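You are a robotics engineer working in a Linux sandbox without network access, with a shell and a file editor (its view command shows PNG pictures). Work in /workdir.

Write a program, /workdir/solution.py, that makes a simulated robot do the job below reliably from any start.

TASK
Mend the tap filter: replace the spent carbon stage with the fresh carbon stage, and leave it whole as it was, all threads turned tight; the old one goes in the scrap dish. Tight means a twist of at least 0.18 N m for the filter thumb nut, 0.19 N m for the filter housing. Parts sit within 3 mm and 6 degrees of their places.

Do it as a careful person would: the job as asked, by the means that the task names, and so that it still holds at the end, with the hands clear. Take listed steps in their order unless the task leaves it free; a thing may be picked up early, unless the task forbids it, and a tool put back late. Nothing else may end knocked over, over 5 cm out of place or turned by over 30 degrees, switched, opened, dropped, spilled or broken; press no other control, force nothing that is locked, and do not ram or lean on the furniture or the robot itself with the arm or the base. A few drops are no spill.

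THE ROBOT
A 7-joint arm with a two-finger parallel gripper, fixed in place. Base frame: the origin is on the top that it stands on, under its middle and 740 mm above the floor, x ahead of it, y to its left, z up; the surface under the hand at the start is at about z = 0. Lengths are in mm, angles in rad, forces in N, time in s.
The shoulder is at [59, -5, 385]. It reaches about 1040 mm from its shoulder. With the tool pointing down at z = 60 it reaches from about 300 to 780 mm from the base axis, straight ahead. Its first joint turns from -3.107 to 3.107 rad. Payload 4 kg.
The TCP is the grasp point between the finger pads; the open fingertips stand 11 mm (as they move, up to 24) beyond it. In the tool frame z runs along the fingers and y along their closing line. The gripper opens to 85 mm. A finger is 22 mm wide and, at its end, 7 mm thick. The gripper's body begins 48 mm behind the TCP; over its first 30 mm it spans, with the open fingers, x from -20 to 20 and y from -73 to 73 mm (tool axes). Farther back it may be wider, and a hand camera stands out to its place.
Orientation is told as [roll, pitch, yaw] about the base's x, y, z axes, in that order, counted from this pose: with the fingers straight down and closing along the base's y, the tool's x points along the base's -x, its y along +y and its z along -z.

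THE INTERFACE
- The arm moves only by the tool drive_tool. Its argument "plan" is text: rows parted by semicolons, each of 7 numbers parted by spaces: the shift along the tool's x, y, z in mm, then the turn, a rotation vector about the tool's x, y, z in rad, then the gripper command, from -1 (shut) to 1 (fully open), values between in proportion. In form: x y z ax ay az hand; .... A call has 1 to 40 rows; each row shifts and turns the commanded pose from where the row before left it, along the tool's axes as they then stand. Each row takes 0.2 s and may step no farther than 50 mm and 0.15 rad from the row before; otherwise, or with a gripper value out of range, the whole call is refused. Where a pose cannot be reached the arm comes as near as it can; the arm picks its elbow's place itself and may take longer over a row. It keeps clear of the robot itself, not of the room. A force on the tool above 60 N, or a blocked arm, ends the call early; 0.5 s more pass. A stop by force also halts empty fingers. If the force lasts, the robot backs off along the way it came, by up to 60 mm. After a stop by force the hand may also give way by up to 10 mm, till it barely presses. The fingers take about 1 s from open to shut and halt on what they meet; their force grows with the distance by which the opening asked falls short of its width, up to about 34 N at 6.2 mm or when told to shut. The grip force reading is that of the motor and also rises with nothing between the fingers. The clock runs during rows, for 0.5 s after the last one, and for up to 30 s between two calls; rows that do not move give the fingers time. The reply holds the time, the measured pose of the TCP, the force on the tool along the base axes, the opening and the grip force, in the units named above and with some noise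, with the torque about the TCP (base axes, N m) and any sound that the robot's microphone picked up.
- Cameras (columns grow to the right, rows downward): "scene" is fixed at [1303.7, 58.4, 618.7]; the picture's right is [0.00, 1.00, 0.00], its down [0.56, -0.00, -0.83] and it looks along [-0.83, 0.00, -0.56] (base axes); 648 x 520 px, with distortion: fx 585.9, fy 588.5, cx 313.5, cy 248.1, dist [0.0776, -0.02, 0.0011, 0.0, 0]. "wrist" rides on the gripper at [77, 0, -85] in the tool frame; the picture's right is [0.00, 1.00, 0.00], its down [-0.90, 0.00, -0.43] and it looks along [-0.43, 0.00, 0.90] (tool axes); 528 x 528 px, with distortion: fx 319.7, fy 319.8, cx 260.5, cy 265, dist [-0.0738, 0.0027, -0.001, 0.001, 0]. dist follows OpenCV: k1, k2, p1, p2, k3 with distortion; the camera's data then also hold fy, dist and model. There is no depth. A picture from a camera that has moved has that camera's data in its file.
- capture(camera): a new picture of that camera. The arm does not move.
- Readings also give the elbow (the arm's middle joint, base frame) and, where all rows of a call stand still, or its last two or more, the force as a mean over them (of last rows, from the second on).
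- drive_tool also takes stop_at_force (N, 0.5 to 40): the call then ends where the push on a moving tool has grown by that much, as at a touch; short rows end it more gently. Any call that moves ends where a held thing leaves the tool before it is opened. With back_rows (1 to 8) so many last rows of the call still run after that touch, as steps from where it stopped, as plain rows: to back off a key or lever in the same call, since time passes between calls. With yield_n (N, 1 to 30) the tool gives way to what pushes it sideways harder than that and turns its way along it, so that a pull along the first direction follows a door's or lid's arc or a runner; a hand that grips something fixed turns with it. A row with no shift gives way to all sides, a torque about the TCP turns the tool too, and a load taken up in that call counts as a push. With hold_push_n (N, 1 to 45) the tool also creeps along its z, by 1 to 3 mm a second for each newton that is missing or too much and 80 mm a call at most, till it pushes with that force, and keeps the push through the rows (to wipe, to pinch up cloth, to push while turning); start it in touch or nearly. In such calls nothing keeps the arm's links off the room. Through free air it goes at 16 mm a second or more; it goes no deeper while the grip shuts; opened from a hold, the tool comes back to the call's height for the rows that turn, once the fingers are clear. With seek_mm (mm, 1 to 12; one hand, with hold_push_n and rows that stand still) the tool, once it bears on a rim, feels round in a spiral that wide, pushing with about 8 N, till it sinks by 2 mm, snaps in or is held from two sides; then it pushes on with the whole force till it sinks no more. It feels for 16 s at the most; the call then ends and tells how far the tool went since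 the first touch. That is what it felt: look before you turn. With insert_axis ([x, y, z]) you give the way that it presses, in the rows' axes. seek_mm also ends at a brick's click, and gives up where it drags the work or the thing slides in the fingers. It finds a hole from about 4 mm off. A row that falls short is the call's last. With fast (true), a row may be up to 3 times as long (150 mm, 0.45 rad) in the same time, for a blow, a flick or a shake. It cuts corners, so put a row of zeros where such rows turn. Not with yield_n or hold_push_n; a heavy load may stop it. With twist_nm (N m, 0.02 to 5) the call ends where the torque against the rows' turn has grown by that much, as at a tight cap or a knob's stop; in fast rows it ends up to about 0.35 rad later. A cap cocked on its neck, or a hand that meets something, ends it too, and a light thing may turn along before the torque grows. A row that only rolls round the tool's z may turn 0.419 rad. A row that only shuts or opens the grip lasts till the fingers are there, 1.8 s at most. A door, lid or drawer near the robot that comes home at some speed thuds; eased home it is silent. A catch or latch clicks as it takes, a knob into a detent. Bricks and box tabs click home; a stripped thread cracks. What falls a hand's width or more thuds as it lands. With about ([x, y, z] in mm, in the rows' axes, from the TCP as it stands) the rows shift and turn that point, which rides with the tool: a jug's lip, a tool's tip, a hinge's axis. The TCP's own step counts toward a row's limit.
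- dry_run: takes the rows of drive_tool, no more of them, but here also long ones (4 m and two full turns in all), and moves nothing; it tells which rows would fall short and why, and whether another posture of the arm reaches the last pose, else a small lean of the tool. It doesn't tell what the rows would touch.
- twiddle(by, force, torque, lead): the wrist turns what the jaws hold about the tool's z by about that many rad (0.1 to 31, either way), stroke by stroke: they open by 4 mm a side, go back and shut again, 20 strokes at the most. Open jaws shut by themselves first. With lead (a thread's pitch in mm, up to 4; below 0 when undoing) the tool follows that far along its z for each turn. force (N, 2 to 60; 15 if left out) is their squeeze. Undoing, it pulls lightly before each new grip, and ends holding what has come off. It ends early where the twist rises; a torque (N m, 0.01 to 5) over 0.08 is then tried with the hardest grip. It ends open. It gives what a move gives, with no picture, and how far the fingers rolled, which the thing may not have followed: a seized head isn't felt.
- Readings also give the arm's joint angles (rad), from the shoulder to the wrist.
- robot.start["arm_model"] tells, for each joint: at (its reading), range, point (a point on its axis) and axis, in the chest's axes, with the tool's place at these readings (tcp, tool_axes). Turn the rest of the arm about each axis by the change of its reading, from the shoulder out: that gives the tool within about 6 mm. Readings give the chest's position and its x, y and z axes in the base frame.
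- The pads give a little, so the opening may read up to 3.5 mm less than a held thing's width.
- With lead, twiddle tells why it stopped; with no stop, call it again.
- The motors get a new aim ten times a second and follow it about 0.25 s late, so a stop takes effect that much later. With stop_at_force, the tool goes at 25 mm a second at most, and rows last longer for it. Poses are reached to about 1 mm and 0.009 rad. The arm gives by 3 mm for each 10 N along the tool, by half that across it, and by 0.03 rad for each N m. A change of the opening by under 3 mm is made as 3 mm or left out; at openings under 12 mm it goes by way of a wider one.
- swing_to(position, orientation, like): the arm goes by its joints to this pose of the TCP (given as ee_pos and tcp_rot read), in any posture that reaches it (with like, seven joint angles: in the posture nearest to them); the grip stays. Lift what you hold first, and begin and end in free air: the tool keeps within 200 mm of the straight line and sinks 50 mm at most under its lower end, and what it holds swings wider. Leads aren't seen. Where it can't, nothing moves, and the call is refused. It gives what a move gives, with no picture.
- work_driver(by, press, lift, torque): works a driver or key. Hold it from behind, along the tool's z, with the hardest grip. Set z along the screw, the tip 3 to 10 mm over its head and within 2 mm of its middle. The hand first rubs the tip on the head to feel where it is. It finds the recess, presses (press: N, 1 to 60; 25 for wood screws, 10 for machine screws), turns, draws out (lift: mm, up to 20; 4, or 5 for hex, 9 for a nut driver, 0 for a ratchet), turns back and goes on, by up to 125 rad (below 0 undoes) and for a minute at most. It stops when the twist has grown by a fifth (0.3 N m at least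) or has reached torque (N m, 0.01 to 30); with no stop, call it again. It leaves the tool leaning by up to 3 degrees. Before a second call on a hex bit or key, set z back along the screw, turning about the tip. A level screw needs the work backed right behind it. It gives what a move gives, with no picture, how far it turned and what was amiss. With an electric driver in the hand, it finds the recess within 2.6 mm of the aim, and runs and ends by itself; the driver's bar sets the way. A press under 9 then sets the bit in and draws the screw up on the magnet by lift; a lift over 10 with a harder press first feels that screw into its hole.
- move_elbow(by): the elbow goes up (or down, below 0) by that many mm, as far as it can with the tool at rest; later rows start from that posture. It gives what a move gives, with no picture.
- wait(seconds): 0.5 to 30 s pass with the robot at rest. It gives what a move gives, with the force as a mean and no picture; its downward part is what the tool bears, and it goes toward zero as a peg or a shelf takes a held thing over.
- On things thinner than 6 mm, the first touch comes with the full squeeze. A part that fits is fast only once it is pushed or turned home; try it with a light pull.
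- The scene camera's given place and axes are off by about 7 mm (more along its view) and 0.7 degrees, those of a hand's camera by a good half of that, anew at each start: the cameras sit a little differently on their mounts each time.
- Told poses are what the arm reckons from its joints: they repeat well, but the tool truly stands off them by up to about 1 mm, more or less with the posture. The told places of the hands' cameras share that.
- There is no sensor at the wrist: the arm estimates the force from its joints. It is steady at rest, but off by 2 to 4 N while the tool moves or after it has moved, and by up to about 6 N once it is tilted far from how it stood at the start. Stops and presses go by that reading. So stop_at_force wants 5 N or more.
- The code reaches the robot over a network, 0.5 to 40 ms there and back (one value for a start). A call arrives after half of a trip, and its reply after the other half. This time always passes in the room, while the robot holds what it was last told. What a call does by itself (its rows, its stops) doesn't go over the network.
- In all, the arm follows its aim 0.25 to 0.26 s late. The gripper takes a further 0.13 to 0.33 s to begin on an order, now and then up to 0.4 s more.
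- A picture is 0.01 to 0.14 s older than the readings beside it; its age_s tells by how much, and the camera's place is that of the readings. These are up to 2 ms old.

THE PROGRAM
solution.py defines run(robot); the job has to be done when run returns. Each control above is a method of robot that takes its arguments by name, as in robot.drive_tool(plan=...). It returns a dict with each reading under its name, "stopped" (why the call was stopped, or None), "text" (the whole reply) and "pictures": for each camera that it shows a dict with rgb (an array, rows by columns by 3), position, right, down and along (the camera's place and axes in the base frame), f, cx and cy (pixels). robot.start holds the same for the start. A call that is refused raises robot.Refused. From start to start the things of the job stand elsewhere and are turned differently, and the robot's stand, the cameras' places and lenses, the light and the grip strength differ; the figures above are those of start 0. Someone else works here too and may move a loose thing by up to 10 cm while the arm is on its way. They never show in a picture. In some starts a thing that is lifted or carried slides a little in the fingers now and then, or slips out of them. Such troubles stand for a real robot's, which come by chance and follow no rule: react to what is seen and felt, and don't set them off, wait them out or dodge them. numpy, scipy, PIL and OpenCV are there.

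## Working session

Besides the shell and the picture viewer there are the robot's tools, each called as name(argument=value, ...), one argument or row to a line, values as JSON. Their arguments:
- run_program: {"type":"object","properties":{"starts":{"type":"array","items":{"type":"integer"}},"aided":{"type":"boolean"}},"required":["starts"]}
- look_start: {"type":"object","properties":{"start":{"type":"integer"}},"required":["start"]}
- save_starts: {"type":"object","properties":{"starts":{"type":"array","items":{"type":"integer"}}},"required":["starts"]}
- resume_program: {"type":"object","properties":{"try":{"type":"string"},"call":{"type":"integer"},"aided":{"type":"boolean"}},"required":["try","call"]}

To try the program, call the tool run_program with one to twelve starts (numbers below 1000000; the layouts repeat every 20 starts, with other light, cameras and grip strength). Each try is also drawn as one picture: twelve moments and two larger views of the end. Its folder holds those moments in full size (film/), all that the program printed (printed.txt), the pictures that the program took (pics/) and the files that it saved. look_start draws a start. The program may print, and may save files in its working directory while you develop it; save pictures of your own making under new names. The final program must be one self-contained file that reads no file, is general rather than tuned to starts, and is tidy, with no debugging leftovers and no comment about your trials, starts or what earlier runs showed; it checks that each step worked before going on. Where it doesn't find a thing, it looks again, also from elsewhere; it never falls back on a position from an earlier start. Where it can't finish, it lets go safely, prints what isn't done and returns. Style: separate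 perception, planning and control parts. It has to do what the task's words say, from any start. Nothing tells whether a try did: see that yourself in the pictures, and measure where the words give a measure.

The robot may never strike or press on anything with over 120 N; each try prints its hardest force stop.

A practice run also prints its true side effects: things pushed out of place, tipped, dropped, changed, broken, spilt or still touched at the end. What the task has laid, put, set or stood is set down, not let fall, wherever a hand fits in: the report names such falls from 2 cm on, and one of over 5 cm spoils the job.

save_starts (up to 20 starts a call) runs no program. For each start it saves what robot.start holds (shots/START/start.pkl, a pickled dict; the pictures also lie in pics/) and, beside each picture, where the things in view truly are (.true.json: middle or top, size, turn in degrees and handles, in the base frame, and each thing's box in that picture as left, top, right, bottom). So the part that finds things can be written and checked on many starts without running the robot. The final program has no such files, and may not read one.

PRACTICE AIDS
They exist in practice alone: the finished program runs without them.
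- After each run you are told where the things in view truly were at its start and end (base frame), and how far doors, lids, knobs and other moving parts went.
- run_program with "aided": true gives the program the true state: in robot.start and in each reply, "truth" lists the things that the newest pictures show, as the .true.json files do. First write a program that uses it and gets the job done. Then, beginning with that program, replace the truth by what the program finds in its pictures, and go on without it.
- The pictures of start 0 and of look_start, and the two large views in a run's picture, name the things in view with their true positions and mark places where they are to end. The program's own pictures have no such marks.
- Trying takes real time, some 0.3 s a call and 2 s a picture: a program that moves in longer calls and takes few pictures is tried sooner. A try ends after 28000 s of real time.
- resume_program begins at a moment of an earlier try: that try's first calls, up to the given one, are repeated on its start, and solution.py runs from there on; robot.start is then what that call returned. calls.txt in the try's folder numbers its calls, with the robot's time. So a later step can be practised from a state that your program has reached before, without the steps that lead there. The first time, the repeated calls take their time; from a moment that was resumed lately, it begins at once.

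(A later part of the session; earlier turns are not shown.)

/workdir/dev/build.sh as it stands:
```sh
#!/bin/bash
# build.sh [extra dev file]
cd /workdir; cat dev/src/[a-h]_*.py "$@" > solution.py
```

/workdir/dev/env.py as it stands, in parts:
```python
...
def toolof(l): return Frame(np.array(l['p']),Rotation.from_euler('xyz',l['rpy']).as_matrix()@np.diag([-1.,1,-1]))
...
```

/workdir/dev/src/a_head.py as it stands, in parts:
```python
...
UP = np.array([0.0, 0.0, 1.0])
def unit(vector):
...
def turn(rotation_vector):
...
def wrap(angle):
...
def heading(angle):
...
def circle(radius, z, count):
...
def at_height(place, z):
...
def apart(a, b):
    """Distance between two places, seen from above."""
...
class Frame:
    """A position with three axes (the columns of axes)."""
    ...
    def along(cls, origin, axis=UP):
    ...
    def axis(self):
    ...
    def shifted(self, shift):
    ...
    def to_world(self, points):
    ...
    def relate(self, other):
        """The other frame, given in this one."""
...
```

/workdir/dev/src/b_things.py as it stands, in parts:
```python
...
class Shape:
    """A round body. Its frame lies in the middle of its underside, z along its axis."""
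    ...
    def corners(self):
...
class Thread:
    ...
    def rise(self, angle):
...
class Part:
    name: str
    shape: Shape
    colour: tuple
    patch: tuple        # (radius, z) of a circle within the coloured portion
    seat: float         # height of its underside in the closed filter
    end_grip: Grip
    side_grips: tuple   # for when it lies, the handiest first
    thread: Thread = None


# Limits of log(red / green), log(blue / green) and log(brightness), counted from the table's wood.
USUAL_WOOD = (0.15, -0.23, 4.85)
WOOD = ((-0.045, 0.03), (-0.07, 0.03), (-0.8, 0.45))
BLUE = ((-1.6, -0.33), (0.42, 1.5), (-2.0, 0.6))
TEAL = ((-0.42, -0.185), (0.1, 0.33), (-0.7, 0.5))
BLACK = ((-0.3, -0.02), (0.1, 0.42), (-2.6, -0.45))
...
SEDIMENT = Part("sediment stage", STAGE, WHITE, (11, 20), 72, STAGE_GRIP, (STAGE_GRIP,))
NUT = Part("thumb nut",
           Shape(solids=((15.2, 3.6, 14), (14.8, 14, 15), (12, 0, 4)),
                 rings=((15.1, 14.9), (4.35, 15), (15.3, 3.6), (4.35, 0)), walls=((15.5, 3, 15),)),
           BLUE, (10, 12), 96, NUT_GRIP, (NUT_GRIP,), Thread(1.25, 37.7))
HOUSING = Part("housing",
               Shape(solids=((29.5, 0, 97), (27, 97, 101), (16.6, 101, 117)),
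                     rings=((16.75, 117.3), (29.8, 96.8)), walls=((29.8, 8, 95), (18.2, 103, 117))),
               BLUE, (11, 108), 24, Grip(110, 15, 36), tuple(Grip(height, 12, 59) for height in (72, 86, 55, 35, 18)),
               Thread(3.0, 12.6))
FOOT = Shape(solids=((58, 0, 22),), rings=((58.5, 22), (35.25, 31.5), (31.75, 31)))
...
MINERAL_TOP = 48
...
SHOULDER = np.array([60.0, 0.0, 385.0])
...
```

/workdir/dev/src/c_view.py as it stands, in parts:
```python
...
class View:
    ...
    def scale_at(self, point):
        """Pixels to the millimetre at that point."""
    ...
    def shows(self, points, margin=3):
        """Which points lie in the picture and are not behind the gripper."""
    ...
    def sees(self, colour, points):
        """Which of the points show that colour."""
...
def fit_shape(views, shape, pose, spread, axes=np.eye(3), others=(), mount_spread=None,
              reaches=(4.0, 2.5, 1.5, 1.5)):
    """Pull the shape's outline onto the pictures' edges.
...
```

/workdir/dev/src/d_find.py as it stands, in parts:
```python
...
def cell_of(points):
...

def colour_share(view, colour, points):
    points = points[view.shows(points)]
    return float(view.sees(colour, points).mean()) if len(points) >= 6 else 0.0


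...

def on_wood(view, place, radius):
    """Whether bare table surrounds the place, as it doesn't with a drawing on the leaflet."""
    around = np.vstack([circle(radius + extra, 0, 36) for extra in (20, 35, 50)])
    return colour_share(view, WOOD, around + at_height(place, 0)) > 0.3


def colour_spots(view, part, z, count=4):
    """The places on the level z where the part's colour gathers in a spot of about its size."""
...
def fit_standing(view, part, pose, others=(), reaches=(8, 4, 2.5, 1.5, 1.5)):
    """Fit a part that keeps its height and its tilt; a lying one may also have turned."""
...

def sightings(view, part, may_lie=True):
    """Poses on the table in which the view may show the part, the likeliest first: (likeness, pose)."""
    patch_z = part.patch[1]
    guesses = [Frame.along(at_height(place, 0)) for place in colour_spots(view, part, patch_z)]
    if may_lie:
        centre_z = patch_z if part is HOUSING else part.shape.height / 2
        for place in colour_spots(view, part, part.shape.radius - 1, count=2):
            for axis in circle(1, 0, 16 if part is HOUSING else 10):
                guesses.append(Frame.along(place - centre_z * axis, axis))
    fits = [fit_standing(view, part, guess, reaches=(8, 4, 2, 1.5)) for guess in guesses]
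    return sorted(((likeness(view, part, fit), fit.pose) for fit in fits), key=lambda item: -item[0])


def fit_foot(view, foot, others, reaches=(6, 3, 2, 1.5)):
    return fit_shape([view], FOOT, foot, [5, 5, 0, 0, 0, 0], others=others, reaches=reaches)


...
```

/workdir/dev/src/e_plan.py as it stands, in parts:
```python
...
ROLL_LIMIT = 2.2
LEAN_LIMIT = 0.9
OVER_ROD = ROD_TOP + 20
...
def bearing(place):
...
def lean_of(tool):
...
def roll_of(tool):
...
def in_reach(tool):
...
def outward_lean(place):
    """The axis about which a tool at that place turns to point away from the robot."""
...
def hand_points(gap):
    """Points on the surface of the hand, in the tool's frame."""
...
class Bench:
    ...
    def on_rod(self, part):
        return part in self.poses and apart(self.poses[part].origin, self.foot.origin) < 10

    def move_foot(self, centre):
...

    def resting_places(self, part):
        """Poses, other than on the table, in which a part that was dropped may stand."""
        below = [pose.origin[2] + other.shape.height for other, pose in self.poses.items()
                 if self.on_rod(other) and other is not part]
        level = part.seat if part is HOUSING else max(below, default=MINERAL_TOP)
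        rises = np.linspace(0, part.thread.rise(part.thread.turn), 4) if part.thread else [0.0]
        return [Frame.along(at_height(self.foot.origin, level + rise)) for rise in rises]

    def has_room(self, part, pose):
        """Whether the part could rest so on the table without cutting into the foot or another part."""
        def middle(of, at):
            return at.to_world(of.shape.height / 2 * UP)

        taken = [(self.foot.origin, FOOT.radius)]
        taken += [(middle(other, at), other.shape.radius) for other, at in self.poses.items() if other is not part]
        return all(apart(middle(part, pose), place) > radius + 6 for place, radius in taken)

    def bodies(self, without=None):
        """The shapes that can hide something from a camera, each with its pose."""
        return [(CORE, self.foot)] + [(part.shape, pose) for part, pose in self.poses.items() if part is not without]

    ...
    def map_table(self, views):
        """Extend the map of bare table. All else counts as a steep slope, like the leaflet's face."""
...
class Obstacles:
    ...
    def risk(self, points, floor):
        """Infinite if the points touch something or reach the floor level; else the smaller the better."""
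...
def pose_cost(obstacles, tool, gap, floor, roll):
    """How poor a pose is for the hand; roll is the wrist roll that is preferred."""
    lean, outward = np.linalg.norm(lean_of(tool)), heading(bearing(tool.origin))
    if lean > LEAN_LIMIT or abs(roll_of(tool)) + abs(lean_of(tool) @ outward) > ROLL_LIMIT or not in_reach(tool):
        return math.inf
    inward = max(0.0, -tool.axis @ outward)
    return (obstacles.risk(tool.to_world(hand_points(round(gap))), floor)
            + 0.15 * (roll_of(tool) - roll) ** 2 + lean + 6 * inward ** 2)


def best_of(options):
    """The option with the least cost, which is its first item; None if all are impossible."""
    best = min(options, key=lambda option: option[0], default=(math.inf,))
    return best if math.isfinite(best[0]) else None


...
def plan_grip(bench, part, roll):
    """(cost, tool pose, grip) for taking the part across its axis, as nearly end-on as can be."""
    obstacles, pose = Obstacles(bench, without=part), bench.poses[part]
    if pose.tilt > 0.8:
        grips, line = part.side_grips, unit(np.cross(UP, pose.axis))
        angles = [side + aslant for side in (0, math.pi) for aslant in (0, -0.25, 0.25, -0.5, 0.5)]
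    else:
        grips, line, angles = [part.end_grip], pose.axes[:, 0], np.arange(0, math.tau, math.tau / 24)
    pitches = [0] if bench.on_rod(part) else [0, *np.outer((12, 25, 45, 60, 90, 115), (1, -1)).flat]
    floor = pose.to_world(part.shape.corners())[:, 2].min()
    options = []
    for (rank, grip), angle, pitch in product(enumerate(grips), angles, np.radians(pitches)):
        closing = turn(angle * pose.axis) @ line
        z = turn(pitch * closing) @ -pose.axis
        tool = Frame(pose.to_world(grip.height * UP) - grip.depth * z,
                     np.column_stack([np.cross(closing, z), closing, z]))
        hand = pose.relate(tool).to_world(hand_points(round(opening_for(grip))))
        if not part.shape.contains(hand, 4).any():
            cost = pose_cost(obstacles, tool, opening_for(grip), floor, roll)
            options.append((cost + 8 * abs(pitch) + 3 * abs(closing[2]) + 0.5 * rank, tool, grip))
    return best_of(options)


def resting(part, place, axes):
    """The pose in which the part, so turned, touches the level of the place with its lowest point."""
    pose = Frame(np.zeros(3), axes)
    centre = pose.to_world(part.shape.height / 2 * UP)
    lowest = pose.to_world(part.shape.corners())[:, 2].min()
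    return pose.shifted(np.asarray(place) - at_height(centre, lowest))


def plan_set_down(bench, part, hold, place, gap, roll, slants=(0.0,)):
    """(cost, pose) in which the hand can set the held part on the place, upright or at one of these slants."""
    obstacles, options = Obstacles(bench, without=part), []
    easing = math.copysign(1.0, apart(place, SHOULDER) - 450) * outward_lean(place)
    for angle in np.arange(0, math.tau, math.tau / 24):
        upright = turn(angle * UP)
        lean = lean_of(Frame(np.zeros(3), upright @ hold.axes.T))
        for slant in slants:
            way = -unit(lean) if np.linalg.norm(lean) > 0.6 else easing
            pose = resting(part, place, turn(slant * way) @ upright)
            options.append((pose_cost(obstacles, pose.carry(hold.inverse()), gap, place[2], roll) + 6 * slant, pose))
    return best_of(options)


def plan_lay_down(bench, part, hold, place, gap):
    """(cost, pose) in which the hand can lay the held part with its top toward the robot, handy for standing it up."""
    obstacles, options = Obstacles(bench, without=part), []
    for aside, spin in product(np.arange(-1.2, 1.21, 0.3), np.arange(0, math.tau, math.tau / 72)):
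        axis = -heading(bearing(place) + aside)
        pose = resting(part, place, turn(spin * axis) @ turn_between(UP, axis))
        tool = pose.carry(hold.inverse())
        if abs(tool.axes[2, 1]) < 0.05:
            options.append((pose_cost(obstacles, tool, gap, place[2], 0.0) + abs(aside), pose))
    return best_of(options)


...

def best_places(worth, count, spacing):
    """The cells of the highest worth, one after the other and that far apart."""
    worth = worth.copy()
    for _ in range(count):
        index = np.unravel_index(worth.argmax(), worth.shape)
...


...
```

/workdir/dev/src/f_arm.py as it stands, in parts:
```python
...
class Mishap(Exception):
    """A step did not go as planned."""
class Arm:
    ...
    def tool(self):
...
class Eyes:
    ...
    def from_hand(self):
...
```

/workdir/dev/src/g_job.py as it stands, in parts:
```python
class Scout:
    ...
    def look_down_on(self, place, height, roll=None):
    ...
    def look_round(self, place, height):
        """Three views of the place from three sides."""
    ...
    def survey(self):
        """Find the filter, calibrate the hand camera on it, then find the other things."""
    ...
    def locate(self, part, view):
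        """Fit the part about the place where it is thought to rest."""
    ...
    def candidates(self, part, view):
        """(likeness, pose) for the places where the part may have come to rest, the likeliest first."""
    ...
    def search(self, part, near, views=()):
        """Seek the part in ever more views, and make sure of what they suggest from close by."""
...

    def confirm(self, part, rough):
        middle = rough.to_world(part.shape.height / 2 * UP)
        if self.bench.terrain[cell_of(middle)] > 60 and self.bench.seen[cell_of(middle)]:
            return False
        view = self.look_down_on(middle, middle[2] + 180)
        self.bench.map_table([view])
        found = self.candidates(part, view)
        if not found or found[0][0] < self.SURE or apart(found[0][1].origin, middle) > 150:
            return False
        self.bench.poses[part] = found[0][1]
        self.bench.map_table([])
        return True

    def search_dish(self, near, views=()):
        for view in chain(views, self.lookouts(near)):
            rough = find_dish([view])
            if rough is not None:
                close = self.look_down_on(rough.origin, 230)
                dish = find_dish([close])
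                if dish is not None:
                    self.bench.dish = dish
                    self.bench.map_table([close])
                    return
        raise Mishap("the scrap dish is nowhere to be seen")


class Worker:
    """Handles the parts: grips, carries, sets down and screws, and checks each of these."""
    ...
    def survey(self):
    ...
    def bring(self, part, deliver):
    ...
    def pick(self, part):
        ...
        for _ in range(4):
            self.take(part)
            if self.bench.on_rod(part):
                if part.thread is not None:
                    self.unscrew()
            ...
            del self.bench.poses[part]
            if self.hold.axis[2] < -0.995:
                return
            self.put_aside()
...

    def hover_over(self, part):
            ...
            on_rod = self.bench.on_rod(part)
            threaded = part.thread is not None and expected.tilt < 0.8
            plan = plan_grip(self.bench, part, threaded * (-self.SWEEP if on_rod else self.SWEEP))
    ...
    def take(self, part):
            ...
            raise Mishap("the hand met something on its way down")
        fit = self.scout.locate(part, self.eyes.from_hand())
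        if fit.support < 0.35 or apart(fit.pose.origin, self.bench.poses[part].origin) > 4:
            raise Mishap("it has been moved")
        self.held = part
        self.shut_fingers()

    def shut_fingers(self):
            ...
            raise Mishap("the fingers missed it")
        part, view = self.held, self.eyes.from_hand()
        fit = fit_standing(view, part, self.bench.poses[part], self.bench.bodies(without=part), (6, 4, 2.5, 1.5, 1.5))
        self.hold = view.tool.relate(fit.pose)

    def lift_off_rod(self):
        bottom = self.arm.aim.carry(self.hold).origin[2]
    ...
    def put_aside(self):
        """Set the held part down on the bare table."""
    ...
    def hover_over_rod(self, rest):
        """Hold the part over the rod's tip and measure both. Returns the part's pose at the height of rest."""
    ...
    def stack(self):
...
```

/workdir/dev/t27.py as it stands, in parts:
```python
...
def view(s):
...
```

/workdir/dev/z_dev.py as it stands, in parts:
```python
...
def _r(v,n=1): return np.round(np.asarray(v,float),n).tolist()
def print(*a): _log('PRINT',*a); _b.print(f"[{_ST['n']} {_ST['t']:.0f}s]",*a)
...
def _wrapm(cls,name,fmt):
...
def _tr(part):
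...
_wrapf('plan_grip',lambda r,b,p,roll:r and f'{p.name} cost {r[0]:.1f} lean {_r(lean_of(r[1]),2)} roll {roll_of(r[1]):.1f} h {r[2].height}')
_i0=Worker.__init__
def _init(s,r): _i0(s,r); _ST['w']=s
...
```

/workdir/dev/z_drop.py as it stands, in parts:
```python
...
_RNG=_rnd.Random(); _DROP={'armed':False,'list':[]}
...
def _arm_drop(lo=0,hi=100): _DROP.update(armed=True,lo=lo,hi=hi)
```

View /tmp/a.png

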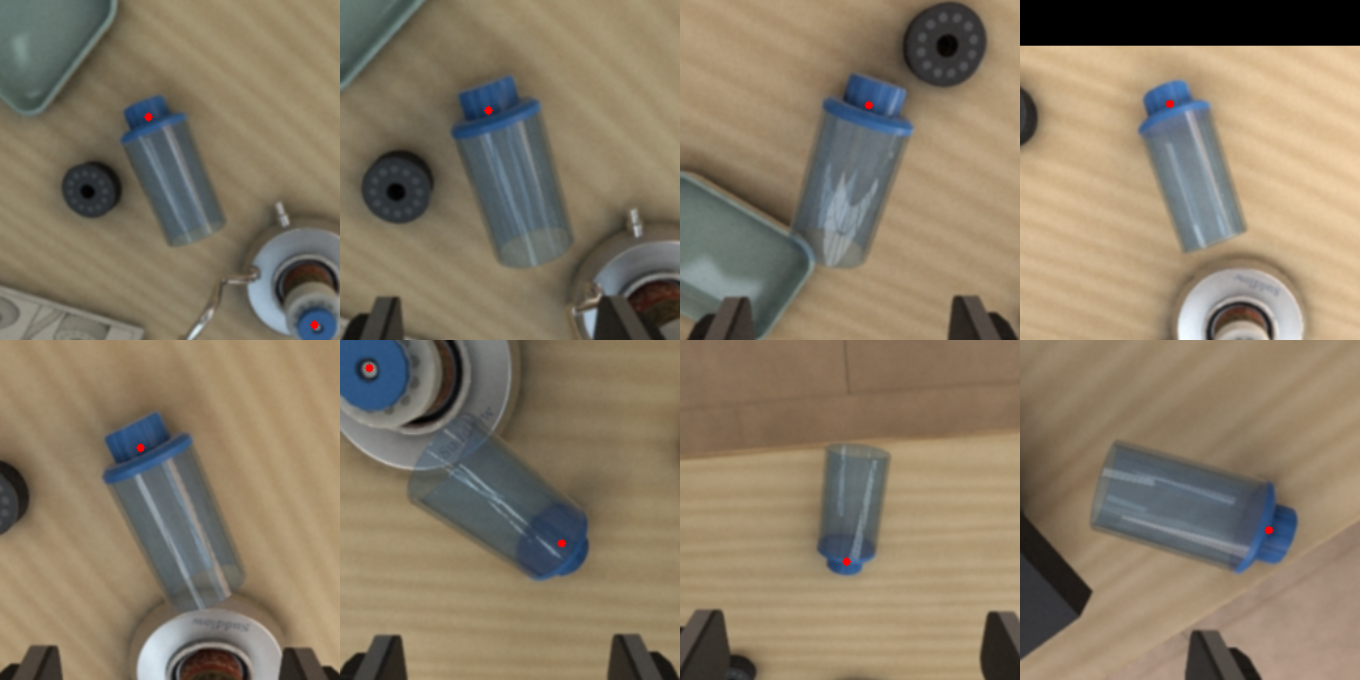

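```bash
cd /workdir && cat > dev/t28.py <<'E'
from dev.t27 import *
import dataclasses
S=[s for s in S if s['l']['cam']=='wrist' and s['tilt']==90][::3]
V=[view(s) for s in S]
sh2=Shape(HOUSING.shape.solids,HOUSING.shape.rings+((29.8,0),),((29.8,2,95),(18.2,103,117)))
def trial(name,shape,n,spread,reaches,cz,z):
    t0=time.time(); res=[]
    for s,v in zip(S,V):
        spots=[p for p in colour_spots(v,HOUSING,z) if apart(p,s['c'])<75][:1]
        fits=[fit_shape([v],shape,Frame.along(p-cz*a,a),spread,reaches=reaches) for p in spots for a in circle(1,0,n)]
        if not fits: res.append((99,0)); continue
        f=max(fits,key=lambda f:f.support); res.append((apart(f.pose.to_world(58.7*UP),s['c']),f.support))
    r=np.array(res); ok=r[:,0]<4
    print(name,f'{ok.sum()}/{len(r)} nospot {(r[:,0]==99).sum()} err {np.median(r[ok,0]):.1f} sup ok {np.percentile(r[ok,1],[0,20,50])} bad {np.sort(r[~ok,1])[-4:]} {(time.time()-t0)/len(r):.2f}s')
trial('now',HOUSING.shape,16,[5,5,0,0,0,.3],(8,4,2,1.5),108,28.5)
trial('cz',HOUSING.shape,16,[5,5,0,0,0,.3],(8,4,2,1.5),101,29.6)
trial('wide',HOUSING.shape,16,[15,15,0,0,0,.3],(20,12,6,3,1.5),101,29.6)
trial('wide ring',sh2,16,[15,15,0,0,0,.3],(20,12,6,3,1.5),101,29.6)
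E
python3 -m dev.t28
```

```text
now 22/48 nospot 0 err 1.4 sup ok [0.41 0.57 0.86] bad [0.47 0.48 0.51 0.53] 0.56s
cz 27/48 nospot 0 err 1.3 sup ok [0.46 0.53 0.69] bad [0.42 0.42 0.46 0.56] 0.56s
wide 47/48 nospot 0 err 0.7 sup ok [0.65 0.74 0.81] bad [0.4] 0.65s
wide ring 44/48 nospot 0 err 0.8 sup ok [0.6  0.78 0.82] bad [0.36 0.44 0.45 0.46] 0.70s
```

```bash
cd /workdir && cat > dev/t25.py <<'E'
from dev.env import *
import re,sys
def wj(tool):
    d=tool.origin-310*tool.axis-SHOULDER; L=np.linalg.norm(d)
    g=math.acos(np.clip((L*L+314**2-421**2)/(2*L*314),-1,1))
    f=turn(g*unit(np.cross(UP,d)))@unit(d); x,y,z=f@tool.axes
    return math.acos(z),math.atan2(y,x)
R=[]
for run in glob.glob('runs/02[23]_*'):
    for line in open(run+'/log.txt'):
        g=re.search(r' p (\[.*?\]) r (\[.*?\]).* j (\[.*?\])',line)
        if g:
            t=toolof(dict(p=json.loads(g[1]),rpy=json.loads(g[2]))); l=lean_of(t); j=json.loads(g[3])
            if np.linalg.norm(l)>0.3:
                o=heading(bearing(t.origin)); R.append([roll_of(t),l@o,l@outward_lean(t.origin),apart(t.origin,SHOULDER)/100,*wj(t),*j])
R=np.unique((np.array(R)*5).round()/5,axis=0)
print('roll side out r | j6 j7 pred | j3 j7'); e=wrap(R[:,7]-R[:,5]); print(len(R),np.percentile(np.abs(e),[50,80,95]),'vs roll',np.percentile(np.abs(wrap(R[:,7]-R[:,0])),[50,80,95]))
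print(R[np.abs(R[:,7])>2.5][::2][:14]); print(R[np.abs(e)>1][::3][:12])
E
python3 -m dev.t25; grep -hE "  candidates (fresh|sedi)" runs/022_*/log.txt | awk '{print $4,$6,$7}' | sort | awk '{printf "%s ", ($1=="fresh")?"f"$3:"s"$2}' | cut -c1-400
```

```text
roll side out r | j6 j7 pred | j3 j7
203 [0.2  0.72 2.98] vs roll [0.6 1.  1.8]
[[-1.  -0.6  0.4  5.   0.8 -2.8  0.4 -2.8]
 [-0.8 -0.6  0.4  5.   0.8 -3.   0.8 -2.8]
 [-0.8 -0.6  0.6  5.2  0.8 -3.   0.4 -3. ]
 [-0.8 -0.6  0.6  5.2  0.8 -2.6  0.4 -2.6]
 [-0.6 -0.4  0.6  4.4  0.8  3.  -0.8 -2.8]
 [-0.6 -0.4  0.6  4.4  0.8  3.2 -0.4 -3. ]
 [-0.6 -0.4  0.6  4.4  1.   2.8 -0.4 -3.2]
 [ 1.   0.6  0.4  4.4  0.8  3.  -0.8  2.6]
 [ 1.   0.6  0.4  4.8  0.8  2.6 -0.2  2.6]
 [ 1.   0.6  0.4  4.8  0.8  3.  -0.2  2.8]]
[[-1.4 -0.8  0.2  5.2  1.  -2.4  1.4 -1.2]
 [-0.6 -0.2  0.4  3.8  0.6  2.8 -0.4 -0. ]
 [-0.   0.   0.4  5.   0.   3.  -0.   0.4]
 [-0.  -0.   0.6  5.   0.2 -3.2 -0.   0.4]
 [-0.   0.   0.6  5.2  0.4  3.2 -0.2  0.4]
 [-0.   0.   0.6  5.4  0.4  3.2 -0.2  0.4]
 [-0.  -0.   0.8  5.   0.8  3.2 -0.   0. ]
 [ 0.2  0.2  0.6  4.6  0.6  3.   0.  -0. ]
 [ 0.2  0.2  0.8  4.6  1.2 -3.   0.   0. ]
 [ 1.   0.6  0.4  4.4  0.8  3.  -1.   0.6]
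 [ 1.2  0.4  0.2  4.4  0.6  2.6 -0.8  1.2]]
f0.88 f0.90 f0.90 f0.92 f0.92 f0.94 f0.94 f0.96 f0.96 f0.96 f0.97 f0.97 f0.97 f0.97 f0.97 f0.97 f0.97 f0.97 f0.97 f0.98 f0.98 f0.98 f0.98 f0.99 s0.89 s0.89 s0.90 s0.90 s0.92 s0.96 
```

```bash
cd /workdir && python3 - <<'E'
from dev.ed import *
cut('d_find.py','def colour_share(','def on_wood(','''def colour_share(view, colour, points, unseen=0.0):
    points = points[view.shows(points)]
    return float(view.sees(colour, points).mean()) if len(points) >= 6 else unseen


def likeness(view, part, fit):
    """How well both the outline and the colour agree with the part, from 0 to 1."""
    patch = fit.pose.to_world(circle(*part.patch, 24))
    return fit.support * min(1.0, colour_share(view, part.colour, patch, unseen=0.45) / 0.7)


''')
cut('d_find.py','def sightings(','def fit_foot(','''def fit_fallen(views, part, pose, others=()):
    """Fit a part from a rough guess. With views from several sides its height and tilt are fitted, too."""
    shift, tilt = 0.55 * part.shape.radius, 0.3 if len(views) > 1 else 0
    widest = 1.1 * shift * views[0].scale_at(pose.origin)
    reaches = [max(share * widest, 2.0) for share in (1, 0.6, 0.3, 0.15)] + [1.5]
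    return fit_shape(views, part.shape, pose, [shift, shift, shift if tilt else 0, tilt, tilt, 0.3],
                     others=others, reaches=reaches)


def sightings(view, part, may_lie=True):
    """Poses on the table in which the view may show the part, the likeliest first: (likeness, pose)."""
    fits = [fit_standing(view, part, Frame.along(at_height(place, 0)), reaches=(8, 4, 2, 1.5))
            for place in colour_spots(view, part, part.patch[1])]
    if may_lie:
        centre_z, directions = (101, 16) if part is HOUSING else (part.shape.height / 2, 10)
        fits += [fit_fallen([view], part, Frame.along(place - centre_z * axis, axis))
                 for place in colour_spots(view, part, part.shape.radius, 3) for axis in circle(1, 0, directions)]
    return sorted(((likeness(view, part, fit), fit.pose) for fit in fits), key=lambda item: -item[0])


''')
sub('e_plan.py','''        return part in self.poses and apart(self.poses[part].origin, self.foot.origin) < 10
''','''        pose = self.poses.get(part)
        return pose is not None and pose.tilt < 0.1 and apart(pose.origin, self.foot.origin) < 10
''')
cut('e_plan.py','    def resting_places(','    def has_room(','''    def resting_places(self, part):
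        """Poses, other than on the table, that a dropped part may take: on the rod, or hooked over the stack."""
        below = [pose.origin[2] + other.shape.height for other, pose in self.poses.items()
                 if self.on_rod(other) and other is not part]
        level = part.seat if part is HOUSING else max(below, default=MINERAL_TOP)
        rises = np.linspace(0, part.thread.rise(part.thread.turn), 4) if part.thread else [0.0]
        poses = [Frame.along(at_height(self.foot.origin, level + rise)) for rise in rises]
        if part is HOUSING:
            poses += [Frame.along(at_height(self.foot.origin, 83), axis) for axis in circle(0.44, 0.9, 16)]
        return poses

''')
sub('e_plan.py','LEAN_LIMIT = 0.9','LEAN_LIMIT = 1.08')
cut('e_plan.py','    lean, outward = np.linalg.norm(lean_of(tool))','def best_of(','''    lean, outward = np.linalg.norm(lean_of(tool)), heading(bearing(tool.origin))
    wrist_roll = roll_of(tool) + 1.6 * lean_of(tool) @ outward      # a lean to the side takes a roll, too
    if lean > LEAN_LIMIT or max(abs(roll_of(tool)), abs(wrist_roll)) > ROLL_LIMIT or not in_reach(tool):
        return math.inf
    inward = max(0.0, -tool.axis @ outward)
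    return (obstacles.risk(tool.to_world(hand_points(round(gap))), floor)
            + 0.15 * (wrist_roll - roll) ** 2 + lean + 6 * inward ** 2)


''')
sub('e_plan.py','product(np.arange(-1.2, 1.21, 0.3),','product(np.arange(-2.4, 2.41, 0.3),')
sub('e_plan.py','''    """(cost, pose) in which the hand can lay the held part with its top toward the robot, handy for standing it up."""''','''    """(cost, pose) in which the hand can lay the held part down, best with its top toward the robot."""''')
cut('g_job.py','    def confirm(','    def search_dish(','''    def confirm(self, part, rough):
        """Look closely where the part was glimpsed; unless it plainly stands there, also from other sides."""
        middle = part.middle(rough)
        if self.bench.terrain[cell_of(middle)] > 60 and self.bench.seen[cell_of(middle)]:
            return False
        view = self.look_down_on(middle, middle[2] + 190)
        self.bench.map_table([view])
        found = [(score, pose) for score, pose in self.candidates(part, view) if apart(pose.origin, middle) < 150]
        if not found or found[0][0] < 0.3:
            return False
        score, pose = found[0]
        if score < 0.7 or pose.tilt > 0.1:
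            middle = part.middle(pose)
            views = self.look_round(middle, middle[2] + 190)
            fit = max((fit_fallen(views, part, guess, self.bench.bodies()) for _, guess in found[:4]),
                      key=lambda fit: fit.support)
            score = max(likeness(view, part, fit) for view in views)
            pose = fit.pose if fit.pose.axis[2] > -0.8 or part is HOUSING else flipped(part, fit.pose)
        if score < self.SURE:
            return False
        self.bench.poses[part] = pose if pose.tilt > 0.1 else Frame.along(pose.origin)
        self.bench.map_table([])
        return True

''')
sub('g_job.py','''            pose = fit.pose if fit.pose.axis[2] > -0.8 or part is HOUSING else flipped(part, fit.pose)
''','''            pose = fit.pose
''')
sub('b_things.py','''    thread: Thread = None
''','''    thread: Thread = None

    def middle(self, pose):
        return pose.to_world(self.shape.height / 2 * UP)

    def lowest(self, pose):
        return pose.to_world(self.shape.corners())[:, 2].min()
''')
cut('e_plan.py','        def middle(of, at):','    def bodies(','''        taken = [(self.foot.origin, FOOT.radius - 20)]
        taken += [(other.middle(at), other.shape.radius) for other, at in self.poses.items() if other is not part]
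        return all(apart(part.middle(pose), place) > radius + 6 for place, radius in taken)

''')
sub('e_plan.py','without cutting into the foot or another part','without cutting into the filter or another part')
sub('e_plan.py','    floor = pose.to_world(part.shape.corners())[:, 2].min()\n','    floor = part.lowest(pose)\n')
cut('e_plan.py','    centre = pose.to_world(part.shape.height / 2 * UP)\n    lowest','def plan_set_down(','''    return pose.shifted(np.asarray(place) - at_height(part.middle(pose), part.lowest(pose)))


''')
cut('e_plan.py','    if pose.tilt > 0.8:\n        return pose\n','def best_places(','''    return pose if pose.tilt > 0.8 else Frame.along(at_height(part.middle(pose), part.lowest(pose)))


''')
sub('g_job.py','''            self.take(part)
            if self.bench.on_rod(part):''','''            self.take(part)
            upright = self.bench.poses[part].tilt < 0.1
            if self.bench.on_rod(part):''')
sub('g_job.py','            if self.hold.axis[2] < -0.995:\n','            if upright and self.hold.axis[2] < -0.995:\n')
cut('g_job.py','        fit = self.scout.locate(part, self.eyes.from_hand())','        self.held = part\n','''        if self.bench.poses[part].tilt < 0.1:
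            fit = self.scout.locate(part, self.eyes.from_hand())
            if fit.support < 0.35 or apart(fit.pose.origin, self.bench.poses[part].origin) > 4:
                raise Mishap("it has been moved")
''')
cut('g_job.py','        part, view = self.held, self.eyes.from_hand()\n        fit = fit_standing','    def lift_off_rod','''        part, pose, view = self.held, self.bench.poses[self.held], self.eyes.from_hand()
        fit = fit_standing(view, part, pose, self.bench.bodies(without=part), (6, 4, 2.5, 1.5, 1.5))
        self.hold = view.tool.relate(fit.pose if fit.support > 0.4 else pose)

''')
sub('g_job.py','threaded = part.thread is not None and expected.tilt < 0.8','threaded = part.thread is not None and expected.tilt < 0.1')
p='dev/z_dev.py'; s=open(p).read()
s=s.replace("_i0=Worker.__init__","""_wrapm(Scout,'confirm',lambda s,r,p,q:f"{p.name} {r} {_ST.get('like')} "+(f"mid {_r(p.middle(s.bench.poses[p]))} tilt {math.degrees(s.bench.poses[p].tilt):.0f} " if r else '')+_tr(p))
_i0=Worker.__init__""")
open(p,'w').write(s)
E
grep -n "def sightings" -B3 -A3 dev/src/d_find.py | head -5; dev/build.sh dev/z_dev.py dev/z_drop.py dev/z_drop_h.py && python3 -c "import solution" && awk 'length>120{print FILENAME": "FNR}' dev/src/*.py
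cat > dev/t29.py <<'E'
from dev.t27 import *
# free fit of a leaning housing from several logged views
for r,pics in [('109',[58,59,60]),('111',[73,74,76]),('113',[19,20,21]),('108',[22,36,42]),('115',[19,20,31])]:
    ss=[s for s in S if s['run'].endswith(r) and s['pic'] in pics]; vs=[view(s) for s in ss]
    found=[x for x in sightings(vs[1],HOUSING) if apart(HOUSING.middle(x[1]),ss[0]['c'])<100]; t0=time.time()
    fits=[fit_fallen(vs,HOUSING,g) for _,g in found[:4]]
    print(r,ss[0]['c'],ss[0]['tilt'],[round(x[0],2) for x in found[:4]],[(round(f.support,2),HOUSING.middle(f.pose).round(0).tolist(),round(math.degrees(f.pose.tilt))) for f in fits[:3]],round(time.time()-t0,1))
E
python3 -m dev.t29
```

```text
77-                     others=others, reaches=reaches)
78-
79-
80:def sightings(view, part, may_lie=True):
81-    """Poses on the table in which the view may show the part, the likeliest first: (likeness, pose)."""
109 [564. -93.  40.] 109 [0.5, 0.47, 0.46, 0.31] [(0.93, [565.0, -92.0, 43.0], 112), (0.91, [565.0, -92.0, 43.0], 112), (0.92, [565.0, -92.0, 43.0], 111)] 0.5
111 [ 647. -116.   40.] 109 [0.51, 0.49, 0.27, 0.27] [(0.84, [647.0, -115.0, 42.0], 112), (0.83, [647.0, -115.0, 42.0], 112), (0.32, [636.0, -108.0, 59.0], 132)] 0.5
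113 [477. 317.  40.] 109 [0.59, 0.57, 0.53, 0.44] [(0.64, [479.0, 318.0, 45.0], 114), (0.73, [479.0, 318.0, 45.0], 114), (0.43, [403.0, 337.0, 41.0], 116)] 0.5
108 [ 585. -157.   30.] 90 [0.84, 0.46, 0.46, 0.38] [(0.92, [585.0, -158.0, 33.0], 93), (0.3, [550.0, -61.0, 48.0], 118), (0.92, [585.0, -158.0, 34.0], 93)] 0.5
115 [ 157. -311.   29.] 90 [0.8, 0.8, 0.39, 0.39] [(0.76, [158.0, -311.0, 30.0], 91), (0.75, [158.0, -311.0, 30.0], 90), (0.36, [158.0, -291.0, 31.0], 95)] 0.5
```

```bash
cd /workdir && python3 - <<'E'
from dev.ed import *
sub('d_find.py','def sightings(','''def trued(part, pose):
    """The fitted pose, with what is nearly upright, level or on the table made exactly so."""
    middle, axis = part.middle(pose), pose.axis
    if part is not HOUSING and axis[2] < 0:     # the flat parts look alike from either end
        axis = -axis
    if axis[2] > 0.995:
        axis = UP
    elif abs(axis[2]) < 0.1:
        axis = unit(at_height(axis, 0))
    pose = Frame.along(middle - part.shape.height / 2 * axis, axis)
    return pose.shifted(-part.lowest(pose) * UP) if part.lowest(pose) < 6 else pose


def sightings(''')
sub('g_job.py','''            score = max(likeness(view, part, fit) for view in views)
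            pose = fit.pose
''','''            score, pose = max(likeness(view, part, fit) for view in views), fit.pose
''')
sub('g_job.py','self.bench.poses[part] = pose if pose.tilt > 0.1 else Frame.along(pose.origin)','self.bench.poses[part] = trued(part, pose)')
E
cat > dev/z_drop_s.py <<'E'
def _run(robot):
    _RNG.seed(int(sum(robot.start['ee_pos'])*10))
    w=Worker(robot); w.ATTEMPTS=3; w.survey()
    try:
        w.bring(HOUSING,w.put_aside)
        for part,rest in ((NUT,103),(SEDIMENT,72)):
            for k in range(3):
                _arm_drop(10,90)
                if k==0: w.bring(part,w.put_aside)
                else: w.bring(part,lambda:(w.hover_over_rod(rest) if _DROP['armed'] else None,w.put_aside()))
                print('parked')
    except Mishap as m: print('FAILED',m)
E
dev/build.sh dev/z_dev.py dev/z_drop.py dev/z_drop_h.py && python3 -c "import solution"
```

```text
(no output)
```

run_program(
  starts=[103,107,108,109,111,113,115,116],
  aided=true,
)

```text
start 103: the program ran to its end; ended at 431 s after 309 calls; force stops 0; side effects: none; picture: runs/024_start103/film.png
truly, at the start (base frame, mm): filter foot middle [439.0, -153.0, 62.0], turned 164.0 degrees; mineral stage middle [448.0, -132.0, 36.0], turned 164.0 degrees; fresh carbon stage middle [551.0, 7.0, 12.0], turned -152.0 degrees; sediment stage middle [448.0, -132.0, 84.0], turned 164.0 degrees; filter thumb nut middle [448.0, -132.0, 103.0], turned 164.0 degrees; filter housing middle [448.0, -132.0, 83.0], turned 164.0 degrees; spent carbon stage middle [448.0, -132.0, 60.0], turned 164.0 degrees; filter scrap top [364.0, 96.0, 5.0], turned 139.0 degrees; leaflet middle [312.0, -360.0, 133.0], turned 136.0 degrees; scrap dish middle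 [364.0, 96.0, 13.0], turned 139.0 degrees
truly, at the end (base frame, mm): filter foot middle [439.0, -153.0, 62.0], turned 164.0 degrees; mineral stage middle [448.0, -132.0, 36.0], turned 164.0 degrees; fresh carbon stage middle [551.0, 7.0, 12.0], turned -152.0 degrees; sediment stage middle [448.0, -132.0, 84.0], turned 164.0 degrees; filter thumb nut middle [448.0, -132.0, 103.0], turned 164.0 degrees; filter housing middle [775.0, 77.0, 30.0], turned -137.0 degrees; spent carbon stage middle [448.0, -132.0, 60.0], turned 164.0 degrees; filter scrap top [364.0, 96.0, 5.0], turned 139.0 degrees; leaflet middle [312.0, -360.0, 133.0], turned 136.0 degrees; scrap dish middle [364.0, 96.0, 13.0], turned 139.0 degrees
[92 125s] DROP housing at 51 -> 221 z 30 tilt 90
[92 125s] Housing: dropped.
[157 222s] parked
[174 242s] DROP housing at 0 -> 387 z 30 tilt 90
[174 242s] Housing: dropped.
[295 414s] Housing: the fingers missed it.
[307 428s] Housing: the fingers missed it.
[309 431s] FAILED too many mishaps with the housing

start 107: the program ran to its end; ended at 882 s after 584 calls; force stops 0; side effects: none; picture: runs/024_start107/film.png
truly, at the start (base frame, mm): filter foot middle [624.0, -163.0, 62.0], turned 150.0 degrees; mineral stage middle [639.0, -145.0, 36.0], turned 150.0 degrees; fresh carbon stage middle [371.0, -364.0, 12.0], turned 68.0 degrees; sediment stage middle [639.0, -145.0, 84.0], turned 150.0 degrees; filter thumb nut middle [639.0, -145.0, 103.0], turned 150.0 degrees; filter housing middle [639.0, -145.0, 83.0], turned 150.0 degrees; spent carbon stage middle [639.0, -145.0, 60.0], turned 150.0 degrees; filter scrap top [328.0, -212.0, 5.0], turned -25.0 degrees; scrap dish middle [328.0, -212.0, 13.0],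 turned -25.0 degrees; leaflet middle [232.0, -485.0, 133.0], turned 135.0 degrees
truly, at the end (base frame, mm): filter foot middle [624.0, -163.0, 62.0], turned 150.0 degrees; mineral stage middle [639.0, -145.0, 36.0], turned 150.0 degrees; fresh carbon stage middle [371.0, -364.0, 12.0], turned 68.0 degrees; sediment stage middle [639.0, -145.0, 84.0], turned 150.0 degrees; filter thumb nut middle [639.0, -145.0, 103.0], turned 150.0 degrees; filter housing middle [254.0, -330.0, 30.0], turned 64.0 degrees; spent carbon stage middle [639.0, -145.0, 60.0], turned 150.0 degrees; filter scrap top [328.0, -212.0, 5.0], turned -25.0 degrees; leaflet middle [228.0, -489.0, 133.0], turned 136.0 degrees; scrap dish middle [328.0, -212.0, 13.0], turned -25.0 degrees
[103 146s] DROP housing at 28 -> 270 z 30 tilt 90
[103 146s] Housing: dropped.
[167 230s] parked
[184 251s] DROP housing at 12 -> 285 z 30 tilt 90
[184 251s] Housing: dropped.
[250 337s] parked
[267 358s] DROP housing at 58 -> 190 z 30 tilt 90
[267 358s] Housing: dropped.
[558 848s] Housing: the housing is nowhere to be seen.
[582 879s] Housing: the hand met something on its way down.
[584 882s] FAILED too many mishaps with the housing

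start 108: the program ran to its end; ended at 485 s after 326 calls; force stops 0; side effects: none; picture: runs/024_start108/film.png
truly, at the start (base frame, mm): filter foot middle [667.0, -272.0, 62.0], turned 63.0 degrees; mineral stage middle [686.0, -286.0, 36.0], turned 63.0 degrees; fresh carbon stage middle [505.0, -161.0, 12.0], turned -39.0 degrees; sediment stage middle [686.0, -286.0, 84.0], turned 63.0 degrees; filter thumb nut middle [686.0, -286.0, 103.0], turned 63.0 degrees; filter housing middle [686.0, -286.0, 83.0], turned 63.0 degrees; spent carbon stage middle [686.0, -286.0, 60.0], turned 63.0 degrees; filter scrap top [495.0, -17.0, 5.0], turned -145.0 degrees; leaflet middle [279.0, -300.0, 133.0], turned 152.0 degrees
truly, at the end (base frame, mm): filter foot middle [681.0, -308.0, 62.0], turned 176.0 degrees; mineral stage middle [687.0, -285.0, 36.0], turned 178.0 degrees; fresh carbon stage middle [505.0, -161.0, 12.0], turned -39.0 degrees; sediment stage middle [686.0, -285.0, 84.0], turned 178.0 degrees; filter thumb nut middle [686.0, -285.0, 108.0], turned 146.0 degrees; filter housing middle [645.0, -113.0, 59.0], turned 87.0 degrees; spent carbon stage middle [687.0, -285.0, 60.0], turned 178.0 degrees; filter scrap top [495.0, -17.0, 5.0], turned -145.0 degrees; scrap dish middle [495.0, -17.0, 13.0], turned -145.0 degrees; leaflet middle [279.0, -300.0, 133.0], turned 152.0 degrees
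[104 155s] DROP housing at 63 -> 178 z 59 tilt 180
[104 155s] Housing: dropped.
[280 417s] Housing: the fingers missed it.
[324 481s] Housing: the fingers missed it.
[326 485s] FAILED too many mishaps with the housing

start 109: the program ran to its end; ended at 290 s after 209 calls; force stops 0; side effects: none; picture: runs/024_start109/film.png
truly, at the start (base frame, mm): filter foot middle [605.0, -190.0, 62.0], turned 141.0 degrees; mineral stage middle [622.0, -175.0, 36.0], turned 141.0 degrees; fresh carbon stage middle [401.0, -236.0, 12.0], turned -51.0 degrees; sediment stage middle [622.0, -175.0, 84.0], turned 141.0 degrees; filter thumb nut middle [622.0, -175.0, 103.0], turned 141.0 degrees; filter housing middle [622.0, -175.0, 83.0], turned 141.0 degrees; spent carbon stage middle [622.0, -175.0, 60.0], turned 141.0 degrees; filter scrap top [345.0, -121.0, 5.0], turned 144.0 degrees; leaflet middle [289.0, -442.0, 133.0], turned 117.0 degrees; scrap dish middle [345.0, -121.0, 13.0], turned 144.0 degrees
truly, at the end (base frame, mm): filter foot middle [608.0, -190.0, 62.0], turned 147.0 degrees; mineral stage middle [623.0, -173.0, 36.0], turned 147.0 degrees; fresh carbon stage middle [401.0, -236.0, 12.0], turned -51.0 degrees; sediment stage middle [623.0, -173.0, 84.0], turned 147.0 degrees; filter thumb nut middle [623.0, -173.0, 103.0], turned 147.0 degrees; filter housing middle [489.0, 79.0, 30.0], turned 28.0 degrees; spent carbon stage middle [623.0, -173.0, 60.0], turned 147.0 degrees; filter scrap top [345.0, -121.0, 5.0], turned 144.0 degrees; scrap dish middle [345.0, -121.0, 13.0], turned 144.0 degrees
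[96 137s] DROP housing at 91 -> 146 z 30 tilt 90
[96 137s] Housing: dropped.
[160 225s] parked
[177 246s] DROP housing at 35 -> 285 z 30 tilt 90
[177 246s] Housing: dropped.
[200 281s] Housing: the arm fell short of its aim.
[206 287s] Housing: the arm fell short of its aim.
[209 290s] FAILED too many mishaps with the housing

start 111: the program ran to its end; ended at 291 s after 197 calls; force stops 0; side effects: none; picture: runs/024_start111/film.png
truly, at the start (base frame, mm): filter foot middle [634.0, -238.0, 62.0], turned -179.0 degrees; mineral stage middle [638.0, -215.0, 36.0], turned -179.0 degrees; fresh carbon stage middle [464.0, -102.0, 12.0], turned -108.0 degrees; sediment stage middle [638.0, -215.0, 84.0], turned -179.0 degrees; filter housing middle [638.0, -215.0, 83.0], turned -179.0 degrees; spent carbon stage middle [638.0, -215.0, 60.0], turned -179.0 degrees; filter scrap top [345.0, -36.0, 5.0], turned 104.0 degrees; scrap dish middle [345.0, -36.0, 13.0], turned 104.0 degrees; leaflet middle [355.0, -411.0, 133.0], turned 145.0 degrees
truly, at the end (base frame, mm): filter foot middle [634.0, -238.0, 62.0], turned -179.0 degrees; mineral stage middle [638.0, -215.0, 36.0], turned -179.0 degrees; fresh carbon stage middle [464.0, -102.0, 12.0], turned -108.0 degrees; sediment stage middle [638.0, -215.0, 84.0], turned -179.0 degrees; filter thumb nut middle [638.0, -215.0, 103.0], turned -179.0 degrees; filter housing middle [538.0, -289.0, 30.0], turned -10.0 degrees; spent carbon stage middle [638.0, -215.0, 60.0], turned -179.0 degrees; filter scrap top [345.0, -36.0, 5.0], turned 104.0 degrees; leaflet middle [351.0, -416.0, 133.0], turned 147.0 degrees; scrap dish middle [345.0, -36.0, 13.0], turned 104.0 degrees
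[93 128s] DROP housing at 91 -> 156 z 30 tilt 90
[93 128s] Housing: dropped.
[124 177s] Housing: stopped in row 10: the held thing left the tool; the commanded pose is now the measured one.
[194 288s] Housing: the arm fell short of its aim.
[197 291s] FAILED too many mishaps with the housing

start 113: the program ran to its end; ended at 1070 s after 756 calls; force stops 0; side effects: none; picture: runs/024_start113/film.png
truly, at the start (base frame, mm): filter foot middle [356.0, 336.0, 62.0], turned 86.0 degrees; mineral stage middle [378.0, 331.0, 36.0], turned 86.0 degrees; fresh carbon stage middle [548.0, 445.0, 12.0], turned -3.0 degrees; sediment stage middle [378.0, 331.0, 84.0], turned 86.0 degrees; filter housing middle [378.0, 331.0, 83.0], turned 86.0 degrees; spent carbon stage middle [378.0, 331.0, 60.0], turned 86.0 degrees; filter scrap top [531.0, 613.0, 5.0], turned 11.0 degrees
truly, at the end (base frame, mm): filter foot middle [357.0, 337.0, 62.0], turned 89.0 degrees; mineral stage middle [379.0, 334.0, 36.0], turned 89.0 degrees; fresh carbon stage middle [548.0, 445.0, 12.0], turned -3.0 degrees; sediment stage middle [380.0, 334.0, 84.0], turned 89.0 degrees; filter thumb nut middle [379.0, 333.0, 109.0], turned 166.0 degrees; filter housing middle [554.0, 336.0, 59.0], turned -144.0 degrees; spent carbon stage middle [379.0, 333.0, 60.0], turned 89.0 degrees; filter scrap top [531.0, 613.0, 5.0], turned 11.0 degrees; scrap dish middle [531.0, 613.0, 13.0], turned 11.0 degrees; leaflet middle [309.0, 763.0, 133.0], turned 28.0 degrees
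[89 131s] DROP housing at 22 -> 27 z 135 tilt 28
[89 131s] Housing: dropped.
[153 209s] parked
[170 229s] DROP housing at 53 -> 141 z 30 tilt 90
[170 229s] Housing: dropped.
[316 439s] Housing: stopped in row 3: the held thing left the tool; the commanded pose is now the measured one.
[380 521s] parked
[397 540s] DROP housing at 42 -> 175 z 59 tilt 180
[397 540s] Housing: dropped.
[662 933s] Housing: the fingers missed it.
[754 1067s] Housing: it does not come off its thread.
[756 1070s] FAILED too many mishaps with the housing

start 115: the program ran to its end; ended at 549 s after 398 calls; force stops 0; side effects: none; picture: runs/024_start115/film.png
truly, at the start (base frame, mm): filter foot middle [112.0, -569.0, 62.0], turned 89.0 degrees; mineral stage middle [135.0, -573.0, 36.0], turned 89.0 degrees; fresh carbon stage middle [250.0, -332.0, 12.0], turned 8.0 degrees; sediment stage middle [135.0, -573.0, 84.0], turned 89.0 degrees; filter thumb nut middle [135.0, -573.0, 103.0], turned 89.0 degrees; filter housing middle [135.0, -573.0, 83.0], turned 89.0 degrees; spent carbon stage middle [135.0, -573.0, 60.0], turned 89.0 degrees; filter scrap top [47.0, -247.0, 5.0], turned 81.0 degrees; leaflet middle [-165.0, -509.0, 133.0], turned 83.0 degrees; scrap dish middle [47.0, -247.0, 13.0], turned 81.0 degrees
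truly, at the end (base frame, mm): filter foot middle [113.0, -569.0, 62.0], turned 89.0 degrees; mineral stage middle [135.0, -573.0, 36.0], turned 89.0 degrees; fresh carbon stage middle [250.0, -332.0, 12.0], turned 8.0 degrees; sediment stage middle [135.0, -573.0, 84.0], turned 89.0 degrees; filter thumb nut middle [135.0, -573.0, 103.0], turned 89.0 degrees; filter housing middle [151.0, -548.0, 135.0], turned -96.0 degrees; spent carbon stage middle [135.0, -573.0, 60.0], turned 89.0 degrees; filter scrap top [47.0, -247.0, 5.0], turned 81.0 degrees; leaflet middle [-165.0, -509.0, 133.0], turned 83.0 degrees; scrap dish middle [47.0, -247.0, 13.0], turned 81.0 degrees
[93 132s] DROP housing at 79 -> 140 z 30 tilt 90
[93 132s] Housing: dropped.
[158 222s] parked
[175 241s] DROP housing at 69 -> 138 z 30 tilt 90
[175 241s] Housing: dropped.
[241 332s] parked
[258 352s] DROP housing at 57 -> 137 z 30 tilt 90
[258 352s] Housing: dropped.
[280 388s] Housing: the arm fell short of its aim.
[332 460s] parked
[349 481s] DROP housing at 0 -> 29 z 135 tilt 30
[349 481s] Housing: dropped.
[370 507s] Housing: the arm fell short of its aim.
[395 545s] Housing: the arm fell short of its aim.
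[398 549s] FAILED too many mishaps with the housing

start 116: the program ran to its end; ended at 1480 s after 1012 calls; force stops 0; side effects: none; picture: runs/024_start116/film.png
truly, at the start (base frame, mm): filter foot middle [669.0, -253.0, 62.0], turned -119.0 degrees; mineral stage middle [651.0, -239.0, 36.0], turned -119.0 degrees; fresh carbon stage middle [509.0, -148.0, 12.0], turned 100.0 degrees; sediment stage middle [651.0, -239.0, 84.0], turned -119.0 degrees; filter thumb nut middle [651.0, -239.0, 103.0], turned -119.0 degrees; filter housing middle [651.0, -239.0, 83.0], turned -119.0 degrees; spent carbon stage middle [651.0, -239.0, 60.0], turned -119.0 degrees; filter scrap top [321.0, -233.0, 5.0], turned 170.0 degrees; scrap dish middle [321.0, -233.0, 13.0], turned 170.0 degrees
truly, at the end (base frame, mm): filter foot middle [669.0, -253.0, 62.0], turned -119.0 degrees; mineral stage middle [651.0, -239.0, 36.0], turned -119.0 degrees; fresh carbon stage middle [505.0, -146.0, 12.0], turned 98.0 degrees; sediment stage middle [651.0, -239.0, 84.0], turned -119.0 degrees; filter thumb nut middle [651.0, -239.0, 103.0], turned -119.0 degrees; spent carbon stage middle [651.0, -239.0, 60.0], turned -119.0 degrees; filter scrap top [321.0, -233.0, 5.0], turned 170.0 degrees; leaflet middle [386.0, -544.0, 133.0], turned -159.0 degrees; scrap dish middle [321.0, -233.0, 13.0], turned 170.0 degrees
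[108 154s] DROP housing at 26 -> 28 z 135 tilt 29
[108 154s] Housing: dropped.
[171 232s] parked
[188 251s] DROP housing at 46 -> 247 z 30 tilt 90
[188 251s] Housing: dropped.
[253 336s] parked
[270 355s] DROP housing at 23 -> 127 z 29 tilt 90
[270 355s] Housing: dropped.
[334 444s] parked
[351 464s] DROP housing at 12 -> 445 z 30 tilt 90
[351 464s] Housing: dropped.
[661 941s] Housing: the housing is nowhere to be seen.
[1010 1478s] Housing: the housing is nowhere to be seen.
[1012 1480s] FAILED too many mishaps with the housing
```

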